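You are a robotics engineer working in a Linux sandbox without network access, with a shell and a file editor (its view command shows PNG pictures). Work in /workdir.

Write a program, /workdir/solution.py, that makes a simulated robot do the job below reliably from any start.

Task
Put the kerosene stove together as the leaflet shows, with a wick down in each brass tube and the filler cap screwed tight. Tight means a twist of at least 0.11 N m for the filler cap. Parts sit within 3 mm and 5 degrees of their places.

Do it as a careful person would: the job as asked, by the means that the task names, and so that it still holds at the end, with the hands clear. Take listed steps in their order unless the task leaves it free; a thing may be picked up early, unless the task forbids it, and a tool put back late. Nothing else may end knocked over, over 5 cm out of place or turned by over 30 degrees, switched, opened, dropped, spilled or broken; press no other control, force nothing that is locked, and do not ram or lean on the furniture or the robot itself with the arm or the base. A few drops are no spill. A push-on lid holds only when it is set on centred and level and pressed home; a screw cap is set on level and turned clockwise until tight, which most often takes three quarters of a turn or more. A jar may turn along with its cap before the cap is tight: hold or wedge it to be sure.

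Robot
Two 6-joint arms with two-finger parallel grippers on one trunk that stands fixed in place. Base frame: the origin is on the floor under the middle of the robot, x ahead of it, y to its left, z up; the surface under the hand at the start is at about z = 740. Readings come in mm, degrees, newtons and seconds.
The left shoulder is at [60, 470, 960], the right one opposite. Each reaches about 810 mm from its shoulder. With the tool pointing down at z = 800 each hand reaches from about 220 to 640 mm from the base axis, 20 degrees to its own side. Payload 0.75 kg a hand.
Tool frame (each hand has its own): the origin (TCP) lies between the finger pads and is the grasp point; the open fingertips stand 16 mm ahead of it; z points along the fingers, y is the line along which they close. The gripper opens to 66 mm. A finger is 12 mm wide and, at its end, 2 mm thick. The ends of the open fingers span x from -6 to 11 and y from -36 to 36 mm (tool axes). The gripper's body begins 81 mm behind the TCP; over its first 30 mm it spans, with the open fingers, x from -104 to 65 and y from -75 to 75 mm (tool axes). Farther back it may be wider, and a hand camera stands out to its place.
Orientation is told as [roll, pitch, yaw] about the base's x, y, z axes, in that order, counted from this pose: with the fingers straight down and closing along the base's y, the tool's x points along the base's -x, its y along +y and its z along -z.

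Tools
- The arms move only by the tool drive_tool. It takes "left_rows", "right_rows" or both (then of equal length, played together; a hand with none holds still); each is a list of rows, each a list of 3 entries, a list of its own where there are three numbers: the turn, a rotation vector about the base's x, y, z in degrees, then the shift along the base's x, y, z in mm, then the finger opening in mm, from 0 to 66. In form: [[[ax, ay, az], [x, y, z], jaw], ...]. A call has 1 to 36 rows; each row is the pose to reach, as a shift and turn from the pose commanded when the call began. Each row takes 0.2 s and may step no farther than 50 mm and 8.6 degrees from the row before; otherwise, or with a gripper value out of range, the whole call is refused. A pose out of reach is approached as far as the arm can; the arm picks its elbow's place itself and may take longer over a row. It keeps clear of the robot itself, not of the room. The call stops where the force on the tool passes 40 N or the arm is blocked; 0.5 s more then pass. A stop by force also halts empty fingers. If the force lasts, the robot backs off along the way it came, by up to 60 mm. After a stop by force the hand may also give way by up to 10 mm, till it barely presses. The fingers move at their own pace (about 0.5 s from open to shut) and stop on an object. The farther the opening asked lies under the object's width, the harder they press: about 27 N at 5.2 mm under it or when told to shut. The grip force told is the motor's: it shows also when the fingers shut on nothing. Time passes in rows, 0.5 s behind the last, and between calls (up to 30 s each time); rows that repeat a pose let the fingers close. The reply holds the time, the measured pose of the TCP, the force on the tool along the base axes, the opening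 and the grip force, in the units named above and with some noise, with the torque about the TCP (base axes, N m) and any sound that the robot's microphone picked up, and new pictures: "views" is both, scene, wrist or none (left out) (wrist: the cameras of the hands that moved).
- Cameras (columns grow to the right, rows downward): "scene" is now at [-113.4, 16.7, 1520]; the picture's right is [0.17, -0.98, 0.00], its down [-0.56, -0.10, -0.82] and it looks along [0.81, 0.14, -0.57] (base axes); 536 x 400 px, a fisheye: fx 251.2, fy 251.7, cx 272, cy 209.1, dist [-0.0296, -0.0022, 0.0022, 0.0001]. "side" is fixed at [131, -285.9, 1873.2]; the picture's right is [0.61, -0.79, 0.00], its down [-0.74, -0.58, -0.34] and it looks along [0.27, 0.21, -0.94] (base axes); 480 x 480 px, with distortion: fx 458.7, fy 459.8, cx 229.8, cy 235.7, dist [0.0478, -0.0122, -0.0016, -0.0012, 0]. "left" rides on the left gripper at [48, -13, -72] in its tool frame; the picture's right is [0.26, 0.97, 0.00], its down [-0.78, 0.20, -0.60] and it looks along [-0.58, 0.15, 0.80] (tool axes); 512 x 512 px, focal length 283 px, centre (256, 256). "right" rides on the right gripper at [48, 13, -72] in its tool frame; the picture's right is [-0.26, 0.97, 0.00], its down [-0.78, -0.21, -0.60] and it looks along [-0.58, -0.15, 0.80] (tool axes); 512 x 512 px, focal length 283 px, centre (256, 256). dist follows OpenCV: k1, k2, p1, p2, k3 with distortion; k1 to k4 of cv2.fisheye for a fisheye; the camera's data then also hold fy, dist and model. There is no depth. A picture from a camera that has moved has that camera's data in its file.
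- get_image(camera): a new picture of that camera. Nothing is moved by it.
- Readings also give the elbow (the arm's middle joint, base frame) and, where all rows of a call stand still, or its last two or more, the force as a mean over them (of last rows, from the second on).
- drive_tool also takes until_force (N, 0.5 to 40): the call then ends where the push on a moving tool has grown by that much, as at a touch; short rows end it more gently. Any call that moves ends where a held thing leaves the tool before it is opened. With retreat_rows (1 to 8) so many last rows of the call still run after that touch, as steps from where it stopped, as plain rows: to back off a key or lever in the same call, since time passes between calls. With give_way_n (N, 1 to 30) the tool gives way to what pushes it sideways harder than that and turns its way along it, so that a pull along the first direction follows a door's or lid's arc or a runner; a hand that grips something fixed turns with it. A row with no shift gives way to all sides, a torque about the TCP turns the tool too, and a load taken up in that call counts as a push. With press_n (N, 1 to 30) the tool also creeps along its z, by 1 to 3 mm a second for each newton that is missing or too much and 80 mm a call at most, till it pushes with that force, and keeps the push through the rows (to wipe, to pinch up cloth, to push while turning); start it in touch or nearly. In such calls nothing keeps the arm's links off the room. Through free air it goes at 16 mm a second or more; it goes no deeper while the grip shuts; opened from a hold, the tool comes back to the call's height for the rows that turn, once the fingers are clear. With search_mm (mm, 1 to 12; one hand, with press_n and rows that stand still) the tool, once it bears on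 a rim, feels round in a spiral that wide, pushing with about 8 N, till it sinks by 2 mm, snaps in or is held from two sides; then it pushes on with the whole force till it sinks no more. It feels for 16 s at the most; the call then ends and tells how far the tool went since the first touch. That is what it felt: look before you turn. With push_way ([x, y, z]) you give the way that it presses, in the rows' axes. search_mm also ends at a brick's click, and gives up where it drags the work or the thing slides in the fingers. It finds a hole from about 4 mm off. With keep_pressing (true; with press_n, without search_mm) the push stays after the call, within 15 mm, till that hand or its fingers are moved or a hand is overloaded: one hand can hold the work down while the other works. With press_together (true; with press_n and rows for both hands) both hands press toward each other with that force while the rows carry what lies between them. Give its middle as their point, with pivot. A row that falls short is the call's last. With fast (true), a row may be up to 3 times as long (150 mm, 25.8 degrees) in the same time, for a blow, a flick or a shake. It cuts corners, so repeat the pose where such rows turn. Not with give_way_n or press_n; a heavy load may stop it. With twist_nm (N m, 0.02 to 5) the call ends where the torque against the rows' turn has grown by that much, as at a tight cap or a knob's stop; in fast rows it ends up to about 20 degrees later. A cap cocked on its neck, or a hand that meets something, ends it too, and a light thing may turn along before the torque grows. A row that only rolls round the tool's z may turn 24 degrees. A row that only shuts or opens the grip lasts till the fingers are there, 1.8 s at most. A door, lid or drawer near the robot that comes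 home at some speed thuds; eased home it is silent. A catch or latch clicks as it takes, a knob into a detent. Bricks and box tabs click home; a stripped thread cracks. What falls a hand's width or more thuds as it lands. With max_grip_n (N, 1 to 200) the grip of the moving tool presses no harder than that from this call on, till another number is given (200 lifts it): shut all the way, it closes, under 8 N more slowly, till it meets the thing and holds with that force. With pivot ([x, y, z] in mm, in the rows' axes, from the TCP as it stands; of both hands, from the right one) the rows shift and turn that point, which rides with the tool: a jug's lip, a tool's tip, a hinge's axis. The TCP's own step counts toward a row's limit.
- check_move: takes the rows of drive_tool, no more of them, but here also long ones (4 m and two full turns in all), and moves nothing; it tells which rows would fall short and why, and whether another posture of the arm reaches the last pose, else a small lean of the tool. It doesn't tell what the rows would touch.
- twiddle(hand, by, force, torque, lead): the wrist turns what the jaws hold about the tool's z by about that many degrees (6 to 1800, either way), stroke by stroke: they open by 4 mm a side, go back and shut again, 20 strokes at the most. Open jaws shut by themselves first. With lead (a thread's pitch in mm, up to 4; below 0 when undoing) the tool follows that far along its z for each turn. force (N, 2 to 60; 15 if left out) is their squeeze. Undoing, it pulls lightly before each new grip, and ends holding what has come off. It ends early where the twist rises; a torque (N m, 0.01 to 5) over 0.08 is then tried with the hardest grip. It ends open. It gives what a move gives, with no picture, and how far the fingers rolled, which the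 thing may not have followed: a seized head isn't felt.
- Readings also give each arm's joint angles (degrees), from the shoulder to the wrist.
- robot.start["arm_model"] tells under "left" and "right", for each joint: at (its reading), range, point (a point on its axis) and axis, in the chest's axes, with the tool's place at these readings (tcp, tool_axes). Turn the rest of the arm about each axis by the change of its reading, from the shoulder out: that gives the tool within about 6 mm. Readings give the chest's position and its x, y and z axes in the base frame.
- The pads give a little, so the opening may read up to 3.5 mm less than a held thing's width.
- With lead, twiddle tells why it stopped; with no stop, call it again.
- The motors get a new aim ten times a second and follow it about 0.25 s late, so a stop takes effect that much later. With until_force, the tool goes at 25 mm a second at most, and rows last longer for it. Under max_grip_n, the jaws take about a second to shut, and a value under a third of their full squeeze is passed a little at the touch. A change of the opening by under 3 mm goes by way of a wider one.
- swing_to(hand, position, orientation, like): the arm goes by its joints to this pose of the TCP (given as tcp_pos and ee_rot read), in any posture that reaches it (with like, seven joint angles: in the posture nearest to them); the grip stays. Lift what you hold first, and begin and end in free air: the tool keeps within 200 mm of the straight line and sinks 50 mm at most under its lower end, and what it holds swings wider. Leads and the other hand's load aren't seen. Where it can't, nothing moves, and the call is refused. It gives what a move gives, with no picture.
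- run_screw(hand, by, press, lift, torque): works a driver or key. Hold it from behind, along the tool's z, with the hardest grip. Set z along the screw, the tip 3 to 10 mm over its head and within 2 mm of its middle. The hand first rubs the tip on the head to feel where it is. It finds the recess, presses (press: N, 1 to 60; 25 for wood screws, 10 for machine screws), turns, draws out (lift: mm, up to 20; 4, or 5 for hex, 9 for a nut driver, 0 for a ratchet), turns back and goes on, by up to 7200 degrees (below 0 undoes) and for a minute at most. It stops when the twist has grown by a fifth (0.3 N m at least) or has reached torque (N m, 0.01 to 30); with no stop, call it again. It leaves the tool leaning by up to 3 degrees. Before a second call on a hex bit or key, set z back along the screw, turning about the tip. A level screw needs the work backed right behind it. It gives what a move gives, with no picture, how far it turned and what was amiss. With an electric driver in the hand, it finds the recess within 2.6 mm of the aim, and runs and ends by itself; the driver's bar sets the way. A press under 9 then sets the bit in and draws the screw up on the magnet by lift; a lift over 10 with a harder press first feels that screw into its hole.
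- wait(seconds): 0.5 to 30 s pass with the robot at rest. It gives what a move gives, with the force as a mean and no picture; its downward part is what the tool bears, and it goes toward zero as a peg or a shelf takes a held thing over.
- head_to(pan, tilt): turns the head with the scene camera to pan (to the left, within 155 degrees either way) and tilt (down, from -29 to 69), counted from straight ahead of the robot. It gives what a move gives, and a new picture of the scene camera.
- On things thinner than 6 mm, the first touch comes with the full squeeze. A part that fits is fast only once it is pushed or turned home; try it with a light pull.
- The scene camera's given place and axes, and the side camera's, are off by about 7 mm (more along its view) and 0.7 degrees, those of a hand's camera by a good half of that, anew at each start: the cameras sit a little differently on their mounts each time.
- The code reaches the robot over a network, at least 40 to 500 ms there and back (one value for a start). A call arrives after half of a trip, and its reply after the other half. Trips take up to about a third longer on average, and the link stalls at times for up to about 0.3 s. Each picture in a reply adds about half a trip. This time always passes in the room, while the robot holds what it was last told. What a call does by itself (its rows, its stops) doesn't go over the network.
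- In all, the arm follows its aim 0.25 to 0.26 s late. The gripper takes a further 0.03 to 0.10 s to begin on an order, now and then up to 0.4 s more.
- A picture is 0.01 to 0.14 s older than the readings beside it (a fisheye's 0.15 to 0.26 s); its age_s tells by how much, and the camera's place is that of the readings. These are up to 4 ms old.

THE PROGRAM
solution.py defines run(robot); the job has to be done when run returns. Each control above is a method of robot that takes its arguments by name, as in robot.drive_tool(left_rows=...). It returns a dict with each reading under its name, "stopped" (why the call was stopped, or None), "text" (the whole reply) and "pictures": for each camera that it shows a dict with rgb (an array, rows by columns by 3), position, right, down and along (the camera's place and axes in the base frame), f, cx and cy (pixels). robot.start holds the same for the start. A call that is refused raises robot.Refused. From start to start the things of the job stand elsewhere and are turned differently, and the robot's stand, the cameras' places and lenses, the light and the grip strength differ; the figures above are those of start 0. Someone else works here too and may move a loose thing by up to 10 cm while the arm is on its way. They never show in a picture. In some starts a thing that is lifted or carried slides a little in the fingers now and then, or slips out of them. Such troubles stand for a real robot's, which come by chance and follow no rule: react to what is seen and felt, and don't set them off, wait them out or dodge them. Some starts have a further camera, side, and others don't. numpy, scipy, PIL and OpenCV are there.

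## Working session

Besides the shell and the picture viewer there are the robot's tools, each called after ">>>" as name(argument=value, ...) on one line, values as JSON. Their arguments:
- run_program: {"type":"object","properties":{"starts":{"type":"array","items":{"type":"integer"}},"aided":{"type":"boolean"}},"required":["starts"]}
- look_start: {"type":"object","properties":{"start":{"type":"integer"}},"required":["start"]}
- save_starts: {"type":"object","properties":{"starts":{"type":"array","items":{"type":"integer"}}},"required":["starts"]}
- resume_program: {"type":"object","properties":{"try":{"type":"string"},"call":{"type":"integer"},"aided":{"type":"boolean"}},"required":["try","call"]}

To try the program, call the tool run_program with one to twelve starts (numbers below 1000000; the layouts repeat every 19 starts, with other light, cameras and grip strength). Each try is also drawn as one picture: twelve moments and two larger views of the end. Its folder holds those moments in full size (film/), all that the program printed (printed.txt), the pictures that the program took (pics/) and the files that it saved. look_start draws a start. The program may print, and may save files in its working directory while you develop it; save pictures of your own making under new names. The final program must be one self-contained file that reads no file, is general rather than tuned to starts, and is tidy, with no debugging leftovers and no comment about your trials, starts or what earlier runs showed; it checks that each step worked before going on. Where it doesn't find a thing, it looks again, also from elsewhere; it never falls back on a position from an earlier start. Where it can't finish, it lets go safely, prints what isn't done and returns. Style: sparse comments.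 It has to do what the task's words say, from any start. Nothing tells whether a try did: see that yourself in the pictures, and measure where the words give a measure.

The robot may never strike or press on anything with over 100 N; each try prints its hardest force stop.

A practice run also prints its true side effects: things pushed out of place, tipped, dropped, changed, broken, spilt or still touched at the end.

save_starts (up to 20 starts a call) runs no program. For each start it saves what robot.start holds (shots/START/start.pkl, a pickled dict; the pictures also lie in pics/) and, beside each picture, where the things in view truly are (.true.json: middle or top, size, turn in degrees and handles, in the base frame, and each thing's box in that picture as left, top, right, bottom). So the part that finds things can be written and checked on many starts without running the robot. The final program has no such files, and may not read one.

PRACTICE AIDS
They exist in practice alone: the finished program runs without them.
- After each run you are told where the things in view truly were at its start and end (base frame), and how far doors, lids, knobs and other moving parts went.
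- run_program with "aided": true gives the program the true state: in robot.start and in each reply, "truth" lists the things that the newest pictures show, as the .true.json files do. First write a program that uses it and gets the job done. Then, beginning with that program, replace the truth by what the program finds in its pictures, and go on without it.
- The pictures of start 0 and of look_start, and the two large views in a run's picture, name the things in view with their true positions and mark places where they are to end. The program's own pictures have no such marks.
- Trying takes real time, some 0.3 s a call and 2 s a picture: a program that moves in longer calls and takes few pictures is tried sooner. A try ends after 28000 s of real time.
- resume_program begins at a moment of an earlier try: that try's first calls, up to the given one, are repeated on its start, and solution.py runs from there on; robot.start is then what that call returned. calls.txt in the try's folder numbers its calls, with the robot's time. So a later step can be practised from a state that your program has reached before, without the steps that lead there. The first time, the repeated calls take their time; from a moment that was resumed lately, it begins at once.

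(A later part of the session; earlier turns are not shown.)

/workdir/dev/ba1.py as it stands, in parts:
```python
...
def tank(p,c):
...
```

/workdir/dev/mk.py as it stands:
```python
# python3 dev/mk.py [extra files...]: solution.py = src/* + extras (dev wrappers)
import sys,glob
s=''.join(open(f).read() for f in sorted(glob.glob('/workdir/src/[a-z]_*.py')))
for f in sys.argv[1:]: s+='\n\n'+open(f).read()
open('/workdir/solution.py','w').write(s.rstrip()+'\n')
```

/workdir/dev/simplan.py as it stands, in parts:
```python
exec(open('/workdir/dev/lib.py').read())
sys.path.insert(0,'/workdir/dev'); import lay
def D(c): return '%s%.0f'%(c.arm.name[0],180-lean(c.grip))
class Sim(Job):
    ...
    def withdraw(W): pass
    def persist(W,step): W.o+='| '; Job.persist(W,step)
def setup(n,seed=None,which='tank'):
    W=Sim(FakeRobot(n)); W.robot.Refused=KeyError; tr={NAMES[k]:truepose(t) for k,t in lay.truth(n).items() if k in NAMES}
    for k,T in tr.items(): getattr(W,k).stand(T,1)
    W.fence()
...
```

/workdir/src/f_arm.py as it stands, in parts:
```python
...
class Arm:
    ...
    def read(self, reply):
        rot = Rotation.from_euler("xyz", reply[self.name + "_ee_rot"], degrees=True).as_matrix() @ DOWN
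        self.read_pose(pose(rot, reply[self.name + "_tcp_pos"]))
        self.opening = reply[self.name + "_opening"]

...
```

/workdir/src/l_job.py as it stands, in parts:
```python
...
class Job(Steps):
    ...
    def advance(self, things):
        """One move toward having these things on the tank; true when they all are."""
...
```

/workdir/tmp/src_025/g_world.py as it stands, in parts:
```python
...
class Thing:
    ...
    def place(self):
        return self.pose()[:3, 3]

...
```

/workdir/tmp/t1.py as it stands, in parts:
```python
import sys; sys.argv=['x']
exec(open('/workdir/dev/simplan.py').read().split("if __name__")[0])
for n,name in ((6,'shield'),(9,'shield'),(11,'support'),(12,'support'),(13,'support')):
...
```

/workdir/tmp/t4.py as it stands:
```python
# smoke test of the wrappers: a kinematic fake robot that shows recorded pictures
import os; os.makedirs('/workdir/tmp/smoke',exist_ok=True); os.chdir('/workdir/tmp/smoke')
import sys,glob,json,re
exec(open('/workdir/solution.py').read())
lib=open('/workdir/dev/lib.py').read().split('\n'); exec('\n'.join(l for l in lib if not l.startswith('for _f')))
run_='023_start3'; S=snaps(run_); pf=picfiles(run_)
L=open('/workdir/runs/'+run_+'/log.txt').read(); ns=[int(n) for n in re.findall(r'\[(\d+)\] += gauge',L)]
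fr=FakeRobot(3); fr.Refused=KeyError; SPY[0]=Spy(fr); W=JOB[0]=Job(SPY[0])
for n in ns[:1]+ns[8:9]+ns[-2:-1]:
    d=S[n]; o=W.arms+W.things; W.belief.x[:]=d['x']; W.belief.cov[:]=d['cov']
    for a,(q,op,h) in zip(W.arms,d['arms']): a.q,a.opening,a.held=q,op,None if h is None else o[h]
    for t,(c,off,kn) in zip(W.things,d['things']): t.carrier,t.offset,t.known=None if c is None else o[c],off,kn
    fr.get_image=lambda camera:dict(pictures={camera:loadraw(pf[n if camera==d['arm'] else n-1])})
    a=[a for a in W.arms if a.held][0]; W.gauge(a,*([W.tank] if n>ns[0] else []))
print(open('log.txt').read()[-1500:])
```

```bash
cd /workdir && cat src/l_job.py && cat src/k_steps.py
```

```text
# ---------------------------------------------------------------- the job

class Job(Steps):
    def __init__(self, robot):
        super().__init__(robot)
        self.tight = False

    def advance(self, things):
        """One move toward having these things on the tank; true when they all are."""
        waiting = [thing for thing in things if thing not in self.seated]
        if not waiting:
            return True
        taken = [self.seated[thing] for thing in things if thing in self.seated]
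        seats = [seat for seat in self.handling[waiting[0]].seats if all(norm(seat - other) > 1 for other in taken)]
        holder = next((arm for arm in self.arms if arm.held), None)
        if holder:
            self.unload(holder, seats)
            return False
        for thing in waiting:
            if thing.lying:
                self.set_right(thing, seats)
                return False
        thing, seat, takes, puts = self.pair([thing for thing in waiting if thing.handled] or waiting, seats)
        direct, taker = self.both(takes, puts), cheapest(takes).arm
        if direct.arm:
            self.take(thing, direct)
            self.unload(direct.arm, [seat])
        elif not taker:
            raise Trouble("the %s is out of reach" % thing.name)
        elif not (thing in self.wicks and self.tow(seat, [taker]) or self.relay(thing, takes, puts)
                  or self.tow(seat, [taker], [taker] if cheapest(puts).arm else self.arms)):
            raise Trouble("the place of the %s is out of reach" % thing.name)
        return False

    def relay(self, thing, takes, puts):
        """Stands a thing where a hand that reaches its seat can take it over, if there is such a spot."""
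        if not cheapest(puts).arm:
            return False
        choice, spot = self.stopover(thing, lambda _, there: self.both(takes, there), puts)
        if choice.arm:
            self.take(thing, choice)
            self.unload(choice.arm, [], spot)
        return bool(choice.arm)

    def set_right(self, thing, seats):
        choice, end = self.way_to_right(thing, seats)
        if not choice.arm:
            raise Trouble("the fallen %s is out of reach" % thing.name)
        thing.put(None, thing.local() @ end)
        thing.doubt(thing.leeway(0.5, 2, 2, 0.3))
        self.take(thing, choice)
        self.unload(choice.arm, seats if thing in self.wicks else [])

    def unload(self, arm, seats, spot=None):
        """Puts the held thing into the best of the seats, or else on the table: on its side if it is held from below."""
        thing, grip, solids = arm.held, inv(arm.held.local()), self.obstacles()
        rest = np.eye(4) if grip[2, 2] < 0 else thing.shape.rests()[1] @ spin(-bearing(grip[:3, 2]))

        def on_table(frame, _=None):
            return self.best_turn(arm, thing, frame, rest @ grip, self.handling[thing].jaws[2], 45, solids, POSSIBLE)

        choice, seat = min(((self.turn_at(arm, thing, self.tank.pose() @ seat, grip, solids, POSSIBLE), seat)
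                            for seat in seats), key=lambda option: option[0].cost, default=(NO_CHOICE, None))
        if choice.arm:
            return self.set_in(arm, seat, choice.angle)
        if spot is None or not on_table(spot).arm:
            _, spot = self.stopover(thing, on_table, None)
        if spot is None:
            raise Trouble("there is no room to put the %s down" % thing.name)
        self.set_aside(arm, spot @ spin(on_table(spot).angle) @ rest)

    def tighten(self):
        if self.advance([self.cap]) and not self.tight:
            choice, length = self.strokes()
            if length >= 40 or not self.tow(shift(*NECK), self.arms):
                if not choice.arm:
                    raise Trouble("the filler cap is out of reach")
                self.screw(choice, length)
                self.tight = True
        return self.tight

    def recover(self):
        """Lifts the hands straight up and finds again what has moved."""
        for arm in self.arms:
            if arm.held and not self.holds(arm, arm.held):
                arm.held.known, arm.held = False, None
            if arm.held:
                arm.held.doubt(arm.held.sliding(4))
            if not arm.held and arm.jaw == 0:
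                arm.set_jaw(min(arm.opening + 12, 66))
            if arm.tool()[2, 3] < OVER_TANK + 60:
                arm.follow(arm.straight(raised(arm.tool(), OVER_TANK + 80)), 15)
        for thing in self.things:
            if not thing.known and thing.socket:
                self.check_seat(thing, *thing.socket)
            if not thing.known:
                self.find(thing)

    def persist(self, step):
        """Repeats a step until it reports that it is done, and recovers from troubles on the way."""
        troubles, shaken = collections.Counter(), False
        for _ in range(60):
            try:
                if shaken:
                    self.recover()
                shaken = False
                if step():
                    return
            except (Trouble, self.robot.Refused) as trouble:
                print("Trouble:", trouble)
                shaken = True
                troubles[len(self.seated)] += 5 if isinstance(trouble, Lost) else 1
                if troubles[len(self.seated)] > 9:
                    break
        raise Trouble("no way to go on")

    def withdraw(self):
        """Puts down what is still held and takes the hands away."""
        for arm in sorted(self.arms, key=lambda arm: not arm.held):
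            with contextlib.suppress(Trouble, self.robot.Refused):
                if arm.held:
                    self.unload(arm, [])
            with contextlib.suppress(Trouble, self.robot.Refused):
                if arm.jaw == 0:
                    self.let_go(arm, min(arm.opening + 12, 66))
                self.park(arm)

    def work(self):
        steps = [("find the parts", self.survey), ("screw the filler cap tight", self.tighten)]
        steps += [("put in the " + name, functools.partial(self.advance, things)) for name, things in (
            ("wicks", self.wicks), ("narrow sleeve", [self.narrow]), ("wide sleeve", [self.wide]),
            ("heat shield", [self.shield]), ("pan support", [self.support]))]
        try:
            while steps:
                self.persist(steps[0][1])
                steps.pop(0)
        except Trouble:
            pass
        self.withdraw()
        print("Not done: " + "; ".join(name for name, _ in steps) if steps else "The stove is put together.")


def run(robot):
    Job(robot).work()
# ---------------------------------------------------------------- the steps

OVER_TANK = TABLE + 235


class Steps(Planner):
    def __init__(self, robot):
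        super().__init__(robot)
        self.seated, self.turned = {}, 0.0

    def reach_down(self, arm, goal, opening, guide, slant=(0, 0)):
        """Brings the open fingers down to goal(), correcting by what the camera shows of the guide on the way."""
        def above(height):
            return shift(*height * np.array([*slant, 1])) @ goal()

        arm.jaw = opening
        self.travel(arm, raised(above(60), OVER_TANK))
        self.look(arm, guide)
        self.travel(arm, above(28))
        self.look(arm, guide)
        arm.settle(above(20), 0.8)
        self.move(arm, arm.straight(goal()), 10)
        self.look(arm, guide)
        arm.settle(goal(), 0.8, 3)

    def holds(self, arm, thing):
        return arm.opening > 0.8 and abs(arm.opening - self.handling[thing].jaws[1]) < 4

    def gauge(self, arm, *guides):
        """Finds how the held thing sits in the fingers; a slide has to explain both hands' pictures better."""
        thing = arm.held
        if not self.holds(arm, thing):
            raise Trouble("the %s has slipped" % thing.name)
        views = [self.look(hand, *guides) for hand in (self.other(arm), arm)]
        for view, guide in itertools.product(views, guides):
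            self.guess(view, guide).claim()
        thing.doubt(thing.sliding(1))
        fits = self.weigh(thing, [(thing.offset, thing.sliding(slide), order, slide / 2)
                                  for slide, order in ((0, views), (8, views), (8, views[::-1]))])
        if sum(fit.count for fit in fits) > 32 and max(map(Fit.merit, fits)) < 1:
            raise Trouble("the %s does not sit in the fingers as it should" % thing.name)

    def take(self, thing, choice):
        arm, grip = choice.arm, spin(choice.angle) @ choice.grip
        self.tried[arm, choice.grip.tobytes()] += 1
        self.reach_down(arm, lambda: thing.pose() @ grip, self.handling[thing].jaws[0], thing.carrier or thing,
                        thing.pose()[:2, 2])
        arm.set_jaw(0)
        thing.handled, thing.socket = True, (thing.carrier, thing.offset) if thing.carrier else None
        if not self.holds(arm, thing):
            thing.known = False
            raise Trouble("the fingers missed the %s" % thing.name)
        if thing.carrier:
            thing.carrier.nudge(1)
        gripped = inv(arm.tool()) @ thing.pose()
        centred = shift(y=-apply(gripped @ grip, PAD)[1]) @ gripped
        thing.put(arm, centred, (0.8, 0.8, 0.8 * (thing.period > 0), 0.6, 0.6, 1))
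        arm.held = thing
        self.move(arm, arm.straight(shift(z=45) @ arm.tool()), 15)
        if not self.holds(arm, thing):
            raise Trouble("the %s has slipped" % thing.name)

    def lower(self, arm, target, way, *guides):
        """Sets the held thing down at target(), measuring it against its goal on the way."""
        thing, inward = arm.held, unit((arm.shoulder - target()[:3, 3])[:2]) * len(guides)

        def goal(height, nearer=0.0):
            return shift(*nearer * inward, height) @ target() @ inv(thing.local())

        def miss():
            return thing.place - target()[:3, 3]

        self.travel(arm, goal(max(way.rise, (OVER_TANK - 15 - target()[2, 3]) * len(guides))))
        if guides:
            self.look(arm, *guides)
            self.move(arm, arm.straight(goal(way.rise)), 20)
        self.watch(arm, goal(way.fall))
        self.gauge(arm, *guides)
        if math.isinf(self.effort(arm, goal(way.fall), hand_balls(arm.side, way.jaws[2]), 20, self.obstacles(), 1.17)):
            raise Trouble("the %s has turned in the fingers" % thing.name)
        arm.settle(goal(way.rise), 2, 2)
        self.move(arm, arm.straight(goal(way.entry + 8)), 20)
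        arm.settle(goal(way.entry + 8), 1, 3)
        self.gauge(arm, *guides)
        # Pushing down bends the arm outward, so only a miss toward the shoulder slides into the opening.
        arm.settle(goal(way.entry + 7, 1), 0.5)
        self.move(arm, arm.straight(goal(max(way.entry - 3, 3), 1)), 5, True)
        for nearer in (1, 2.5, 4)[:1 + 2 * len(guides)]:
            self.move(arm, arm.straight(goal(way.fall, nearer)), 5, True)
            if miss()[2] < max(way.entry - 7, 1.8):
                break
        for guide in guides:
            guide.nudge(0.5)
        if thing is self.cap and guides and miss()[2] < 4.5:
            return  # the thread may have caught it, and lifting it again would tip the tank
        self.gauge(arm, *guides)
        if miss()[2] > max(way.entry - 4.5, 4) or norm(miss()[:2]) > 6 or lean(inv(target()) @ thing.pose()) > 5:
            raise Trouble("the %s does not go down into its place" % thing.name)

    def let_go(self, arm, opening):
        arm.set_jaw(opening)
        arm.held = None
        self.move(arm, arm.straight(shift(z=40) @ arm.tool()), 15)

    def set_aside(self, arm, spot):
        thing = arm.held
        try:
            self.lower(arm, lambda: spot, self.handling[thing]._replace(fall=-2, entry=0, rise=35))
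        except Trouble:
            if not self.holds(arm, thing):
                raise
            self.travel(arm, shift(z=20) @ spot @ inv(thing.local()))
            arm.follow(arm.straight(spot @ inv(thing.local())), 5, True)
        thing.put(None, spot)
        thing.nudge(3)
        self.let_go(arm, self.handling[thing].jaws[2])

    def set_in(self, arm, seat, angle):
        thing, way = arm.held, self.handling[arm.held]
        thing.socket = self.tank, seat
        self.lower(arm, lambda: self.tank.pose() @ seat @ spin(angle), way, self.tank)
        thing.put(self.tank, seat)
        self.let_go(arm, way.jaws[2])
        self.check_seat(thing, self.tank, seat, self.other(arm))

    def check_seat(self, thing, base, seat, arm=None):
        """Makes sure that a thing sits in a seat, with more pictures from elsewhere if the first leaves a doubt."""
        self.seated.pop(thing, None)
        for swing in (None, 0, 40, -40)[arm is None:]:
            thing.put(base, seat)
            view = self.view(arm) if swing is None else self.lookout(thing.middle(base.pose() @ seat), 200, swing)
            self.track(view, base, 0.3)
            thing.doubt(play(4, 4, 3 * (thing.period > 0), 2, 2, 4))
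            thing.known = bool(self.match(view, thing, 0.5))
            miss = inv(seat) @ thing.local()
            if thing.known and abs(miss[2, 3] + 1) < 4 and norm(miss[:2, 3]) < 3.5 and lean(miss) < 4:
                thing.put(base, seat)
                if base is self.tank:
                    self.seated[thing] = seat
                    self.tried.clear()
                return
        thing.socket = None
        raise Trouble("the %s does not sit in its place" % thing.name)

    def tow(self, seat, *teams):
        """Draws the tank nearer by one of its posts, if there is room for that."""
        plan = self.haul(seat, teams)
        if plan:
            (_, arm, grip, _), post, move = plan
            self.reach_down(arm, lambda: self.tank.pose() @ grip, 40, self.tank)
            arm.set_jaw(0)
            if abs(arm.opening - 14.5) > 4:
                raise Trouble("the fingers missed the post")
            frame, start = self.tank.pose(), arm.tool()
            self.tank.known = False
            self.move(arm, arm.straight(shift(*move) @ start), 5, True)
            lag = np.clip(move - (arm.tool() - start)[:3, 3], -15, 15) * (1, 1, 0)
            self.move(arm, arm.straight(shift(*move + lag) @ start), 5, True)
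            self.move(arm, [arm.q], 5, True)
            for _ in range(10):
                frame = towed(frame, post, (arm.tool() - start)[:3, 3] * (0.1, 0.1, 0))
            self.let_go(arm, 40)
            self.tank.stand(frame, 8)
            if not self.recognize(self.lookout(frame[:3, 3] + (0, 0, 90), 300), self.tank, frame):
                raise Trouble("the tank is not where it was drawn to")
        return bool(plan)

    def screw(self, choice, length):
        """Turns the cap stroke by stroke until it has stopped the hand several times over."""
        arm, stops = choice.arm, 0

        def tool(angle, press=0.0):
            return self.cap_frame() @ shift(z=-press) @ spin(choice.angle - angle) @ choice.grip

        self.reach_down(arm, lambda: tool(0), 40, self.tank)
        for stroke in itertools.count(1):
            arm.set_jaw(0)
            if not self.holds(arm, self.cap):
                raise Trouble("the fingers missed the filler cap")
            before = arm.tool()
            stopped = arm.follow([arm.joints(tool(angle, 1.5)) for angle in range(5, length + 1, 5)], 40, True,
                                 twist_nm=0.22 if stops == 1 else 0.15)
            angle = max(wrap(bearing(before[:3, 1]) - bearing(arm.tool()[:3, 1])), 0)
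            stops = stops + 1 if stopped or stops == 1 else 0
            self.turned += angle
            self.tank.nudge(0.7)
            self.cap.offset = inv(self.tank.pose()) @ self.cap_frame()
            arm.set_jaw(40)
            if stops == 3 or self.turned > 2500:
                break
            self.move(arm, [arm.joints(tool(back)) for back in np.linspace(angle, 0, 5)[1:]], 40)
            if stroke % 3 == 0 or stopped:
                self.look(arm, self.tank)
            arm.settle(tool(0), 0.8, 2)
        self.let_go(arm, 40)
        self.check_seat(self.cap, self.tank, shift(*NECK[:2], CAP_HOME), arm)
        if stops < 3:
            raise Trouble("the filler cap does not get tight")

    def cap_frame(self):
        return self.tank.pose() @ shift(*NECK[:2], max(CAP_HOME, CAP_LOOSE - CAP_PITCH * self.turned / 360))
```

```bash
cd /workdir && python3 dev/mk.py dev/trace.py && python3 - <<'E'
import re
s=open('/workdir/dev/simplan.py').read()
s=s.replace("    def persist(W,step): W.o+='| '; Job.persist(W,step)","    def persist(W,step): W.o+='| '; Job.persist(W,step)\n    def advance(W,things):\n        if os.environ.get('V'): print('  ',round(time.time()%1000),re.sub(r'\\[.*?\\]','',W.o)[-150:],np.round(W.tank.place[:2]),file=sys.stderr,flush=True)\n        return Job.advance(W,things)")
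s=s.replace("sys.path.insert(0,'/workdir/dev'); import lay","import os; sys.path.insert(0,'/workdir/dev'); import lay")
open('/workdir/dev/simplan.py','w').write(s)
E
V=1 timeout 200 python3 dev/simplan.py 13 tank 2>&1 | tail -30
```

```text
   940 | |  [621. -46.]
   942 | | r20  [621. -46.]
   942 | | r20 (r30/60) |  [621. -46.]
   16 | | r20 (r30/60) | l0S(400,90)> [621. -46.]
   18 | | r20 (r30/60) | l0S(400,90)>r45  [621. -46.]
   99 | | r20 (r30/60) | l0S(400,90)>r45 l0S(400,90)> [621. -46.]
   100 | | r20 (r30/60) | l0S(400,90)>r45 l0S(400,90)>r45  [621. -46.]
```

```bash
cd /workdir && cat src/g_world.py src/h_motion.py src/i_search.py
```

```text
# ---------------------------------------------------------------- things and how they are seen

class Thing:
    """A rigid thing whose pose is kept relative to its carrier: the table, a hand, the block or the tank."""

    def __init__(self, name, shape, belief, period=0):
        self.name, self.shape, self.belief, self.period = name, shape, belief, period
        self.state = belief.claim([0] * 6)
        self.carrier, self.offset, self.known, self.heading = None, np.eye(4), False, None
        self.handled, self.socket = False, None

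    @property
    def parts(self):
        return [self.state] + (self.carrier.parts if self.carrier else [])

    @property
    def place(self):
        return self.pose()[:3, 3]

    def local(self, x=None):
        return self.offset @ to_pose((self.belief.x if x is None else x)[self.state])

    @property
    def lying(self):
        return lean(self.pose()) > 40

    def middle(self, frame):
        return apply(frame, (0, 0, self.shape.height / 2))

    def pose(self, x=None):
        if self.carrier is None:
            return self.local(x)
        return (self.carrier.tool(x=x) if isinstance(self.carrier, Arm) else self.carrier.pose(x)) @ self.local(x)

    def put(self, carrier, offset, sigmas=(0,) * 6):
        self.carrier, self.offset, self.known = carrier, offset, True
        self.belief.fade(self.state, 0, sigmas)

    def stand(self, frame, doubt, turned=5):
        self.put(None, shift(frame[0, 3], frame[1, 3], TABLE) @ spin(bearing(frame[:3, 0])),
                 (0.02, 0.02, turned if self.period else 0.02, doubt, doubt, 0.1))

    def doubt(self, spread):
        self.offset = self.local()
        self.belief.x[self.state] = 0
        self.belief.cov[self.state, self.state] += spread

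    def leeway(self, tilt, turned, across, up):
        """A spread of the thing's pose that is given in the table's axes."""
        rot = np.kron(np.eye(2), self.pose()[:3, :3])
        return rot.T @ play(tilt, tilt, turned if self.period or self.lying else 0, across, across, up) @ rot

    def nudge(self, distance):
        """Allows for the thing having been pushed along the table by about that much."""
        self.doubt(self.leeway(0, distance / 2, distance, 0))

    def sliding(self, angle):
        """The play of a held thing that swivels by about that much between the pads, and slides a little."""
        moves = shift(*PAD) @ pose(turn(1, 1)) @ shift(*-PAD), shift(x=0.5), shift(z=0.5)
        moves = np.array([to_vector(inv(self.local()) @ move @ self.local()) for move in moves])
        return angle ** 2 * (moves.T @ moves + play(1, 1, self.period > 0, 0.5, 0.5, 0.5) / 30)


class View:
    """A picture together with the uncertain pose of the camera that took it."""

    def __init__(self, data, arm=None, error=None):
        self.picture, self.arm, self.error = Picture(data), arm, error
        if arm:
            arm.read_pose(self.picture.camera @ inv(camera_mount(arm.side)))
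            self.q = arm.q
            cover_hand(self.picture, inv(arm.camera()), arm.opening)

    def camera(self, x):
        return self.arm.tool(self.q, x) @ self.arm.camera(x) if self.arm else self.picture.camera @ to_pose(x[self.error])

    def model(self, thing):
        """The thing's pose in the camera's frame as a function of the state, and the states that matter."""
        if self.arm and thing.carrier is self.arm:
            return lambda x: inv(self.arm.camera(x)) @ thing.local(x), [self.arm.mount, thing.state]
        own = self.arm.parts if self.arm else [self.error]
        return lambda x: inv(self.camera(x)) @ thing.pose(x), own + thing.parts


class World:
    def __init__(self, robot):
        self.robot, self.belief = robot, Filter()
        self.arms = [Arm(robot, name, self.belief) for name in ("right", "left")]
        self.head_error = self.belief.claim([0.5, 0.5, 0.5, 4, 4, 7])
        self.tank = Thing("tank", tank_shape(), self.belief, 120)
        self.block = Thing("wick block", block_shape(), self.belief, 180)
        self.cap = Thing("filler cap", cap_shape(), self.belief)
        self.narrow = Thing("narrow sleeve", narrow_shape(), self.belief)
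        self.wide = Thing("wide sleeve", wide_shape(), self.belief)
        self.shield = Thing("heat shield", shield_shape(), self.belief)
        self.support = Thing("pan support", support_shape(), self.belief, 120)
        self.wicks = [Thing("wick", wick_shape(), self.belief) for _ in HOLES]
        for wick, hole in zip(self.wicks, HOLES):
            wick.put(self.block, shift(hole[0], hole[1], 6), (0.3, 0.3, 0, 0.2, 0.2, 0.1))
        self.things = [self.tank, self.shield, self.block, self.support, self.wide, self.narrow, self.cap] + self.wicks

    def present(self):
        return [thing for thing in self.things if thing.known and getattr(thing.carrier, "known", True)]

    def guess(self, view, thing):
        """Where a thing, with all that it carries, is expected in a picture."""
        back, shape, screens = view.camera(self.belief.x), thing.shape, []
        for other in self.present():
            if other is not thing and other.carrier is not thing:
                screens.append((inv(other.pose()) @ back, other.shape.solids))
        for other in self.things:
            if other.known and other.carrier is thing:
                shape = shape.carrying(other.local(), other.shape)
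        frame, spread = self.belief.expect(*view.model(thing))
        signed = thing.carrier is None or thing in self.wicks and thing.carrier not in self.arms
        return Fit(view.picture, shape, frame, spread, signed, screens)

    def match(self, view, thing, least=0.4):
        """Looks for a thing near where it is expected and learns from it; None if it is out of sight."""
        guess = self.guess(view, thing)
        return self.accept(view, thing, best_fit(guess), least) if len(guess.visible()) >= 12 else None

    def accept(self, view, thing, fit, least):
        if fit.score < least or fit.surprise() > 30:
            return False
        self.belief.update(*view.model(thing), fit)
        thing.heading = bearing(thing.pose()[:3, 0])
        return True

    def weigh(self, thing, trials):
        """Tries several (offset, spread, views, handicap) and keeps the one that explains its pictures best."""
        belief, outcomes = self.belief, []
        before = belief.x, belief.cov
        for offset, spread, views, handicap in trials:
            belief.x, belief.cov = copy.deepcopy(before)
            thing.offset = offset
            thing.doubt(spread)
            for view in views:
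                self.match(view, thing, 0.3)
            fits = [self.guess(view, thing).refine((2, 2)) for view in views]
            outcomes.append((sum(map(Fit.merit, fits)) - handicap, fits, offset, belief.x, belief.cov))
        _, fits, thing.offset, belief.x, belief.cov = max(outcomes, key=first)
        return fits

    def other(self, arm):
        return self.arms[arm is self.arms[0]]

    def view(self, arm):
        view, other = View(self.robot.get_image(camera=arm.name)["pictures"][arm.name], arm), self.other(arm)
        frame = inv(view.camera(self.belief.x)) @ other.tool()
        if frame[2, 3] > 100:
            cover_hand(view.picture, frame, other.opening, HAND_BOXES)
        return view

    def calibrate_mount(self, views):
        """Finds how the camera sits on the hand from the open fingers, which stay sharp in a mean picture."""
        arm, picture = views[0].arm, copy.copy(views[0].picture)
        picture.log, picture.slopes = np.mean([view.picture.log for view in views], 0), {}
        picture.free = np.pad(np.ones(np.subtract(picture.free.shape, 8), np.uint8), 4)
        model = (lambda x: inv(arm.camera(x)), [arm.mount])
        fit = best_fit(Fit(picture, finger_shape(arm.opening), *self.belief.expect(*model), True), reach=3.6)
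        if fit.score > 0.45:
            self.belief.update(*model, fit)
        return fit.score > 0.45


# ---------------------------------------------------------------- moving among the things

CLUTTER = 130  # no way across the table goes lower than this, as not all that stands there is known


class Trouble(Exception):
    """A step did not work."""


class Lost(Trouble):
    """A search of the whole table was in vain."""


def load_balls(frame, shape):
    points = [(x, y, 0) + polar(r, angle, z) for x, y, r, low, high, _ in shape.body
              for z in (low, high) for angle in range(0, 360, 20 if r > 20 else 90)]
    return np.pad(apply(frame, points), ((0, 0), (0, 1)))


def raised(frame, height):
    return shift(z=max(height - frame[2, 3], 0)) @ frame


def clearance(frame, balls, solids):
    return gap(np.c_[apply(frame, balls[:, :3]), balls[:, 3]], solids)


def room_for(thing, frame, solids):
    """How far a thing standing at this pose would be from the solids."""
    balls = np.array([(x, y, 20, r) for x, y, r, _, _, _ in thing.shape.body])
    return clearance(frame, balls, solids) if len(solids) else math.inf


class Motion(World):
    def __init__(self, robot):
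        super().__init__(robot)
        self.bounds, self.edge, self.corner = {}, 0.0, None
        self.tried = collections.Counter()  # grips and viewpoints used since the last success; they cost more

    def bodies(self, *ignored):
        return [body for thing in self.present() if thing not in ignored and thing.carrier not in (*self.arms, *ignored)
                for body in move_solids(thing.pose(), thing.shape.body)]

    def neighbours(self, thing):
        """What a thing on the table keeps clear of; a loose part's middle stays where the table is sure to be."""
        near, right = self.corner - (25 if thing is self.tank else max(body[2] for body in thing.shape.body))
        brinks = [solid(place, 9000, 0, 2000) for place in ((near - 9000, 0), (400, right - 9000))]
        return [*self.bounds.values(), *brinks, *self.bodies(thing)]

    def obstacles(self, *ignored, floor=-6, crowd=()):
        return np.array([solid(MIDDLE, 3000, 0, TABLE + floor), *self.bounds.values(), *self.bodies(*ignored), *crowd])

    def route(self, arm, goal):
        """The lowest way to a pose that is clear: up, across by the joints, and down. Empty if there is none."""
        crowd = self.other(arm).columns(self.other(arm).q)
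        balls, start, solids = hand_balls(arm.side, arm.opening), arm.tool(), self.obstacles(crowd=crowd)
        if arm.held:
            balls = np.vstack([balls, load_balls(arm.held.local(), arm.held.shape)])
        high = solids if norm((goal - start)[:2, 3]) < 80 else self.obstacles(floor=CLUTTER, crowd=crowd)

        def room(path, among=solids):
            return min(clearance(arm.tool(q), balls, among) for q in path)

        ends, options = min(room([arm.q, arm.joints(goal)]), 8), []
        for height in np.arange(max(start[2, 3], goal[2, 3]), 1200, 20):
            up, down = arm.straight(raised(start, height)), arm.straight(goal, raised(goal, height))
            over = arm.joints(raised(goal, height))
            across = list(np.linspace(up[-1], over, int(np.abs(over - up[-1]).max() / 3) + 2))
            options.append((min(room(across, high) - 20, room(up + down) - ends + 2), up + [over] + down))
            if options[-1][0] >= 0:
                break
        spare, path = max(options, key=first)
        return path if spare > -12 else []

    @staticmethod
    def move(arm, path, *how):
        stopped = arm.follow(path, *how) if path else "no clear way"
        if stopped:
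            raise Trouble("the %s arm was stopped: %s" % (arm.name, stopped))

    def travel(self, arm, goal):
        self.park(self.other(arm))
        self.move(arm, self.route(arm, goal))

    def park(self, arm):
        if arm.tool()[1, 3] * arm.side > -490 or arm.tool()[2, 3] < 1050:
            self.move(arm, self.route(arm, pointing((330, -arm.side * 520, 1080), 0, 10)))

    def vantage(self, arm, target, distance, swings, tilts=(0, 12, 24, 36), crowd=()):
        """A pose in reach from which the hand's camera sees a place from that far, or as near as can be."""
        solids, balls = self.obstacles(floor=CLUTTER, crowd=crowd), hand_balls(arm.side, 66)
        for swing, farther, tilt in itertools.product(swings, range(0, 600, 25), tilts):
            tool = pointing((0, 0, 0), bearing(target - arm.shoulder) + swing, tilt)
            sight = tool @ camera_mount(arm.side)
            tool[:3, 3] = target - apply(sight, unit(np.array([0, -0.25, 1])) * (distance + farther))
            if arm.strain(tool) < 0.8 and clearance(tool, balls, solids) > 30:
                return tool
        raise Trouble("the %s arm cannot look there" % arm.name)

    def watch(self, holder, goal):
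        """Brings the free hand to where it sees the held thing from the side as the holder goes down to a pose."""
        arm, thing, options = self.other(holder), holder.held, []
        frame, crowd = goal @ thing.local(), holder.columns(holder.q) + holder.columns(holder.joints(goal))
        focus, bodies = frame[:3, 3] + (0, 0, thing.shape.height / 2 + 15), self.bodies()
        for swing, tilt in itertools.product(range(-45, 46, 15), (35, 20)):
            with contextlib.suppress(Trouble):
                tool = self.vantage(arm, focus, 210 + thing.shape.height / 2, [swing], [tilt], crowd)
                eye = (tool @ arm.camera())[:3, 3]
                rows, shown = thing.shape.outline(apply(inv(frame), eye))
                shade = np.mean([hidden(apply(shift(z=up) @ frame, rows[shown, :3]), eye, bodies) for up in (0, 20)])
                abreast = abs(unit((focus - eye)[:2]) @ goal[:2, 1])
                cost = norm(focus - eye) / 100 + 4 * shade - 3 * abreast - tilt / 60 + self.tried[arm, swing]
                options.append((cost, swing, tool))
        arm.jaw = 66
        for _, swing, tool in sorted(options, key=first):
            path = self.route(arm, tool)
            if path:
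                self.tried[arm, swing] += 1
                return self.move(arm, path)


# ---------------------------------------------------------------- finding things

WORK_AREA = (220, 740), (-565, 605)


class Search(Motion):
    def sweep(self, view, thing, rest):
        """Poses on the table at which a picture may show a thing in this rest, the likeliest first."""
        camera, peaks, fits = view.camera(self.belief.x), [], []
        thing.put(None, rest)
        back, tile, period = inv(camera), (camera[2, 3] - TABLE) / 6, 180 if thing.lying else thing.period
        guess, thing.known = self.guess(view, thing), False
        guess.spread = thing.leeway(0, 0, tile / 2, 0)
        for x, y in itertools.product(*(np.arange(low + tile / 2, high, tile) for low, high in WORK_AREA)):
            if view.picture.open_at(view.picture.project(apply(back, [(x, y, TABLE)])))[0]:
                for angle in range(0, period or 1, 20):
                    guess.frame = back @ shift(x, y, TABLE) @ spin(angle) @ rest
                    peaks += guess.scan(2.5 if thing.period else 1.5, 1.15, 1, points=80)
        spread, others = thing.leeway(0.1, 8, 8, 1), self.bodies(thing)
        for _, peak in sorted(peaks, key=first, reverse=True):
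            if len(fits) < 16 and room_for(thing, camera @ peak, others) > -(25 if thing.handled else 12):
                fits.append(Fit(view.picture, guess.shape, peak, spread, True, guess.screens).refine((3, 2, 2)))
        fits.sort(key=lambda fit: -fit.support / max(fit.count, 0.45 * len(guess.shape.rows)))
        frames = [camera @ fit.frame for fit in fits if fit.score > 0.2]
        return [frame for i, frame in enumerate(frames) if all(norm((frame - f)[:2, 3]) > 30 for f in frames[:i])]

    def recognize(self, view, thing, frame):
        """Tries a thing in all its turns near a pose, and keeps it if it shows; its last heading breaks a tie."""
        def guess_at(angle):
            thing.stand(shift(*frame[:3, 3]) @ spin(angle), 14, 8)
            return self.guess(view, thing)

        def facing(fit):
            return bearing((view.camera(self.belief.x) @ fit.frame)[:3, 0])

        def rank(fit):
            return fit.merit() - (0 if thing.heading is None else abs(wrap(facing(fit) - thing.heading)) / 12)

        guesses = [guess_at(bearing(frame[:3, 0]) + angle) for angle in range(0, thing.period or 1, 30)]
        best = max(map(best_fit, guesses), key=Fit.merit)
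        if thing.period:
            best = max((best.turned(angle).refine([5]) for angle in range(0, thing.period, 5)), key=Fit.merit)
            best = max(best.refine(), best_fit(guess_at(facing(best))), key=Fit.merit)
            best = max((best.turned(angle).refine((2, 2)) for angle in range(0, 360, thing.period)), key=rank)
        fit = guess_at(facing(best))
        fit.frame = best.frame
        thing.known = fit.refine((3, 2, 2)).count > 0.15 * len(fit.shape.rows) and self.accept(view, thing, fit, 0.45)
        return thing.known

    def make_out(self, thing, place):
        """Tries the ways in which a fallen thing may lie or lean near a place, in pictures from two sides."""
        views = [self.lookout(place, 170 + thing.shape.height, swing) for swing in (-35, 35)]
        upright, side, inverted = thing.shape.rests()
        rests = [(spin(angle), 0) for angle in range(0, thing.period or 1, 15)]
        if thing is self.cap:
            rests.append((inverted, 0))
        if thing is not self.support:
            rests += [(spin(angle) @ side, 0) for angle in range(0, 180 if thing in self.wicks else 360, 20)]
        if thing is self.support:
            rests += [(shift(z=8) @ rest, 5) for rest, _ in rests]
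        elif thing in (self.narrow, self.wide, self.shield):
            rests += [(spin(angle) @ shift(-10, 0, 13) @ pose(turn(1, 15)), 5) for angle in range(0, 360, 45)]
        trials = []
        for rest, loose in rests:
            thing.put(None, shift(place[0], place[1], TABLE) @ rest)
            trials.append((thing.offset, thing.leeway(1 + loose, 8, 12, 0.5 + loose), views, loose))
        fits = self.weigh(thing, trials)
        least = 0.6 if thing in self.wicks else 0.42
        twin = any(norm(thing.place - wick.place) < 8 for wick in self.present() if wick in self.wicks and wick is not thing)
        thing.known = not twin and sum(fit.support for fit in fits) > least * max(sum(fit.count for fit in fits), 40)
        return thing.known

    def lookout(self, place, distance, swing=0.0, arm=None):
        """A picture of a place, by the nearer of the empty hands unless one is named."""
        arm = arm or min(self.arms, key=lambda arm: norm(place - arm.shoulder) + 1000 * (arm.held is not None))
        arm.jaw = arm.jaw if arm.held else 66
        self.travel(arm, self.vantage(arm, place, distance, (swing, swing / 2, 0)))
        return self.view(arm)

    def overview(self):
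        for arm in self.arms:
            self.park(arm)
        return View(self.robot.head_to(pan=0, tilt=48)["pictures"]["scene"], error=self.head_error)

    def find(self, thing, overview=None):
        """Takes a close look at each place that the head's camera, and then a hand's, suggests."""
        thing.known = False
        spots = [np.array([x, y, TABLE]) for y in (0, -250, 250, -480, 480) for x in (380, 580)]
        for spot in [None] + spots:
            view = (overview or self.overview()) if spot is None else self.lookout(spot, 420)
            sweeps = [self.sweep(view, thing, rest)[:3] for rest in thing.shape.rests()[:1 + thing.handled]]
            places = []
            for frame in itertools.chain(*itertools.zip_longest(*sweeps[::-1 if thing in self.wicks else 1])):
                if frame is not None and all(norm(thing.middle(frame) - place) > 20 for place in places):
                    places.append(thing.middle(frame))
                    if (self.make_out(thing, places[-1]) if thing.handled else
                            self.recognize(self.lookout(places[-1], 220 + thing.shape.height / 2), thing, frame)):
                        return self.fence()
        raise Lost("the %s is nowhere to be seen" % thing.name)

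    def fence(self):
        """Keeps the hands off the leaflet behind the tank and off whatever stands beyond the stove's parts."""
        if self.tank.known:
            self.bounds.setdefault("leaflet", solid(self.tank.place + (500, 0, 0), 300, 0, TABLE + 270))
        if all(thing.known for thing in self.things[:7]):
            self.edge = max(self.edge, *(thing.place[1] + 85 for thing in self.things[:7]))
            self.bounds["beyond"] = solid((400, self.edge + 3000), 3000, 0, TABLE + CLUTTER)

    def look(self, arm, *needed):
        """Checks the things that the hand is to work on, and those that stand near it."""
        view, tool = self.view(arm), arm.tool()[:3, 3]
        for thing in self.present():
            if thing not in needed and thing.carrier is None and norm((thing.place - tool)[:2]) < 250:
                if len(self.guess(view, thing).visible()) > 0.45 * len(thing.shape.rows):
                    self.track(view, thing, 0.25)
        for thing in needed:
            self.track(view, thing, 0.3)
        return view

    def track(self, view, thing, least):
        thing.nudge(0.1)
        if self.match(view, thing, least) is False:
            thing.nudge(5)
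            self.belief.fade(view.arm.wander, 0, 2.5 * np.array(Arm.WANDER))
            if not self.match(view, thing, least + 0.1):
                thing.known = False
                raise Trouble("the %s is not where it was" % thing.name)

    def calibrate(self, arm):
        """Learns the errors of an arm and its camera from several views of the table."""
        views = []
        for distance, swing in ((330, 0), (280, 35), (280, -35), (240, 0)):
            views.append(self.lookout(self.tank.place + (0, 0, 90), distance, swing, arm))
            if len(views) == 3:
                self.calibrate_mount(views)
            for thing in self.present():
                if thing.carrier is None and thing is not self.tank:
                    if len(self.guess(views[-1], thing).visible()) > 40:
                        self.match(views[-1], thing, 0.5)
            if not self.match(views[-1], self.tank):
                self.find(self.tank)

    def survey(self):
        """Finds the parts and calibrates the arms. The table is sure to reach only as far as the parts do."""
        for arm in self.arms:
            self.move(arm, [arm.joints(pointing((*arm.tool()[:2, 3], 1060), 0, 10))])
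        overview = self.overview()
        for thing in self.things[:7]:
            if not thing.known:
                self.find(thing, overview)
        for arm in self.arms:
            self.calibrate(arm)
        self.corner = np.min([(x - r, y - r) for x, y, r, _, _, _ in self.bodies()], 0)
        return True
```

```bash
cd /workdir && cp -r src tmp/src_026 && python3 tmp/t4.py 2>&1 | tail -3; (timeout 3000 python3 dev/simplan.py 0,1,2,3,4,5,6,7,8,9,10,11,12,14,15,16,18 tank > tmp/sp_tank.txt 2>&1 &) ; echo started
```

```text
[6]   = weigh 0.70/n125 0.59/n56
[6]   = gauge op 35.5 F[0.4 0.4 0.2] pad [ 50.83 -32.96  11.88] tilt 25.1 lean 0.1 [540.74 -99.48 948.82] 

started
```

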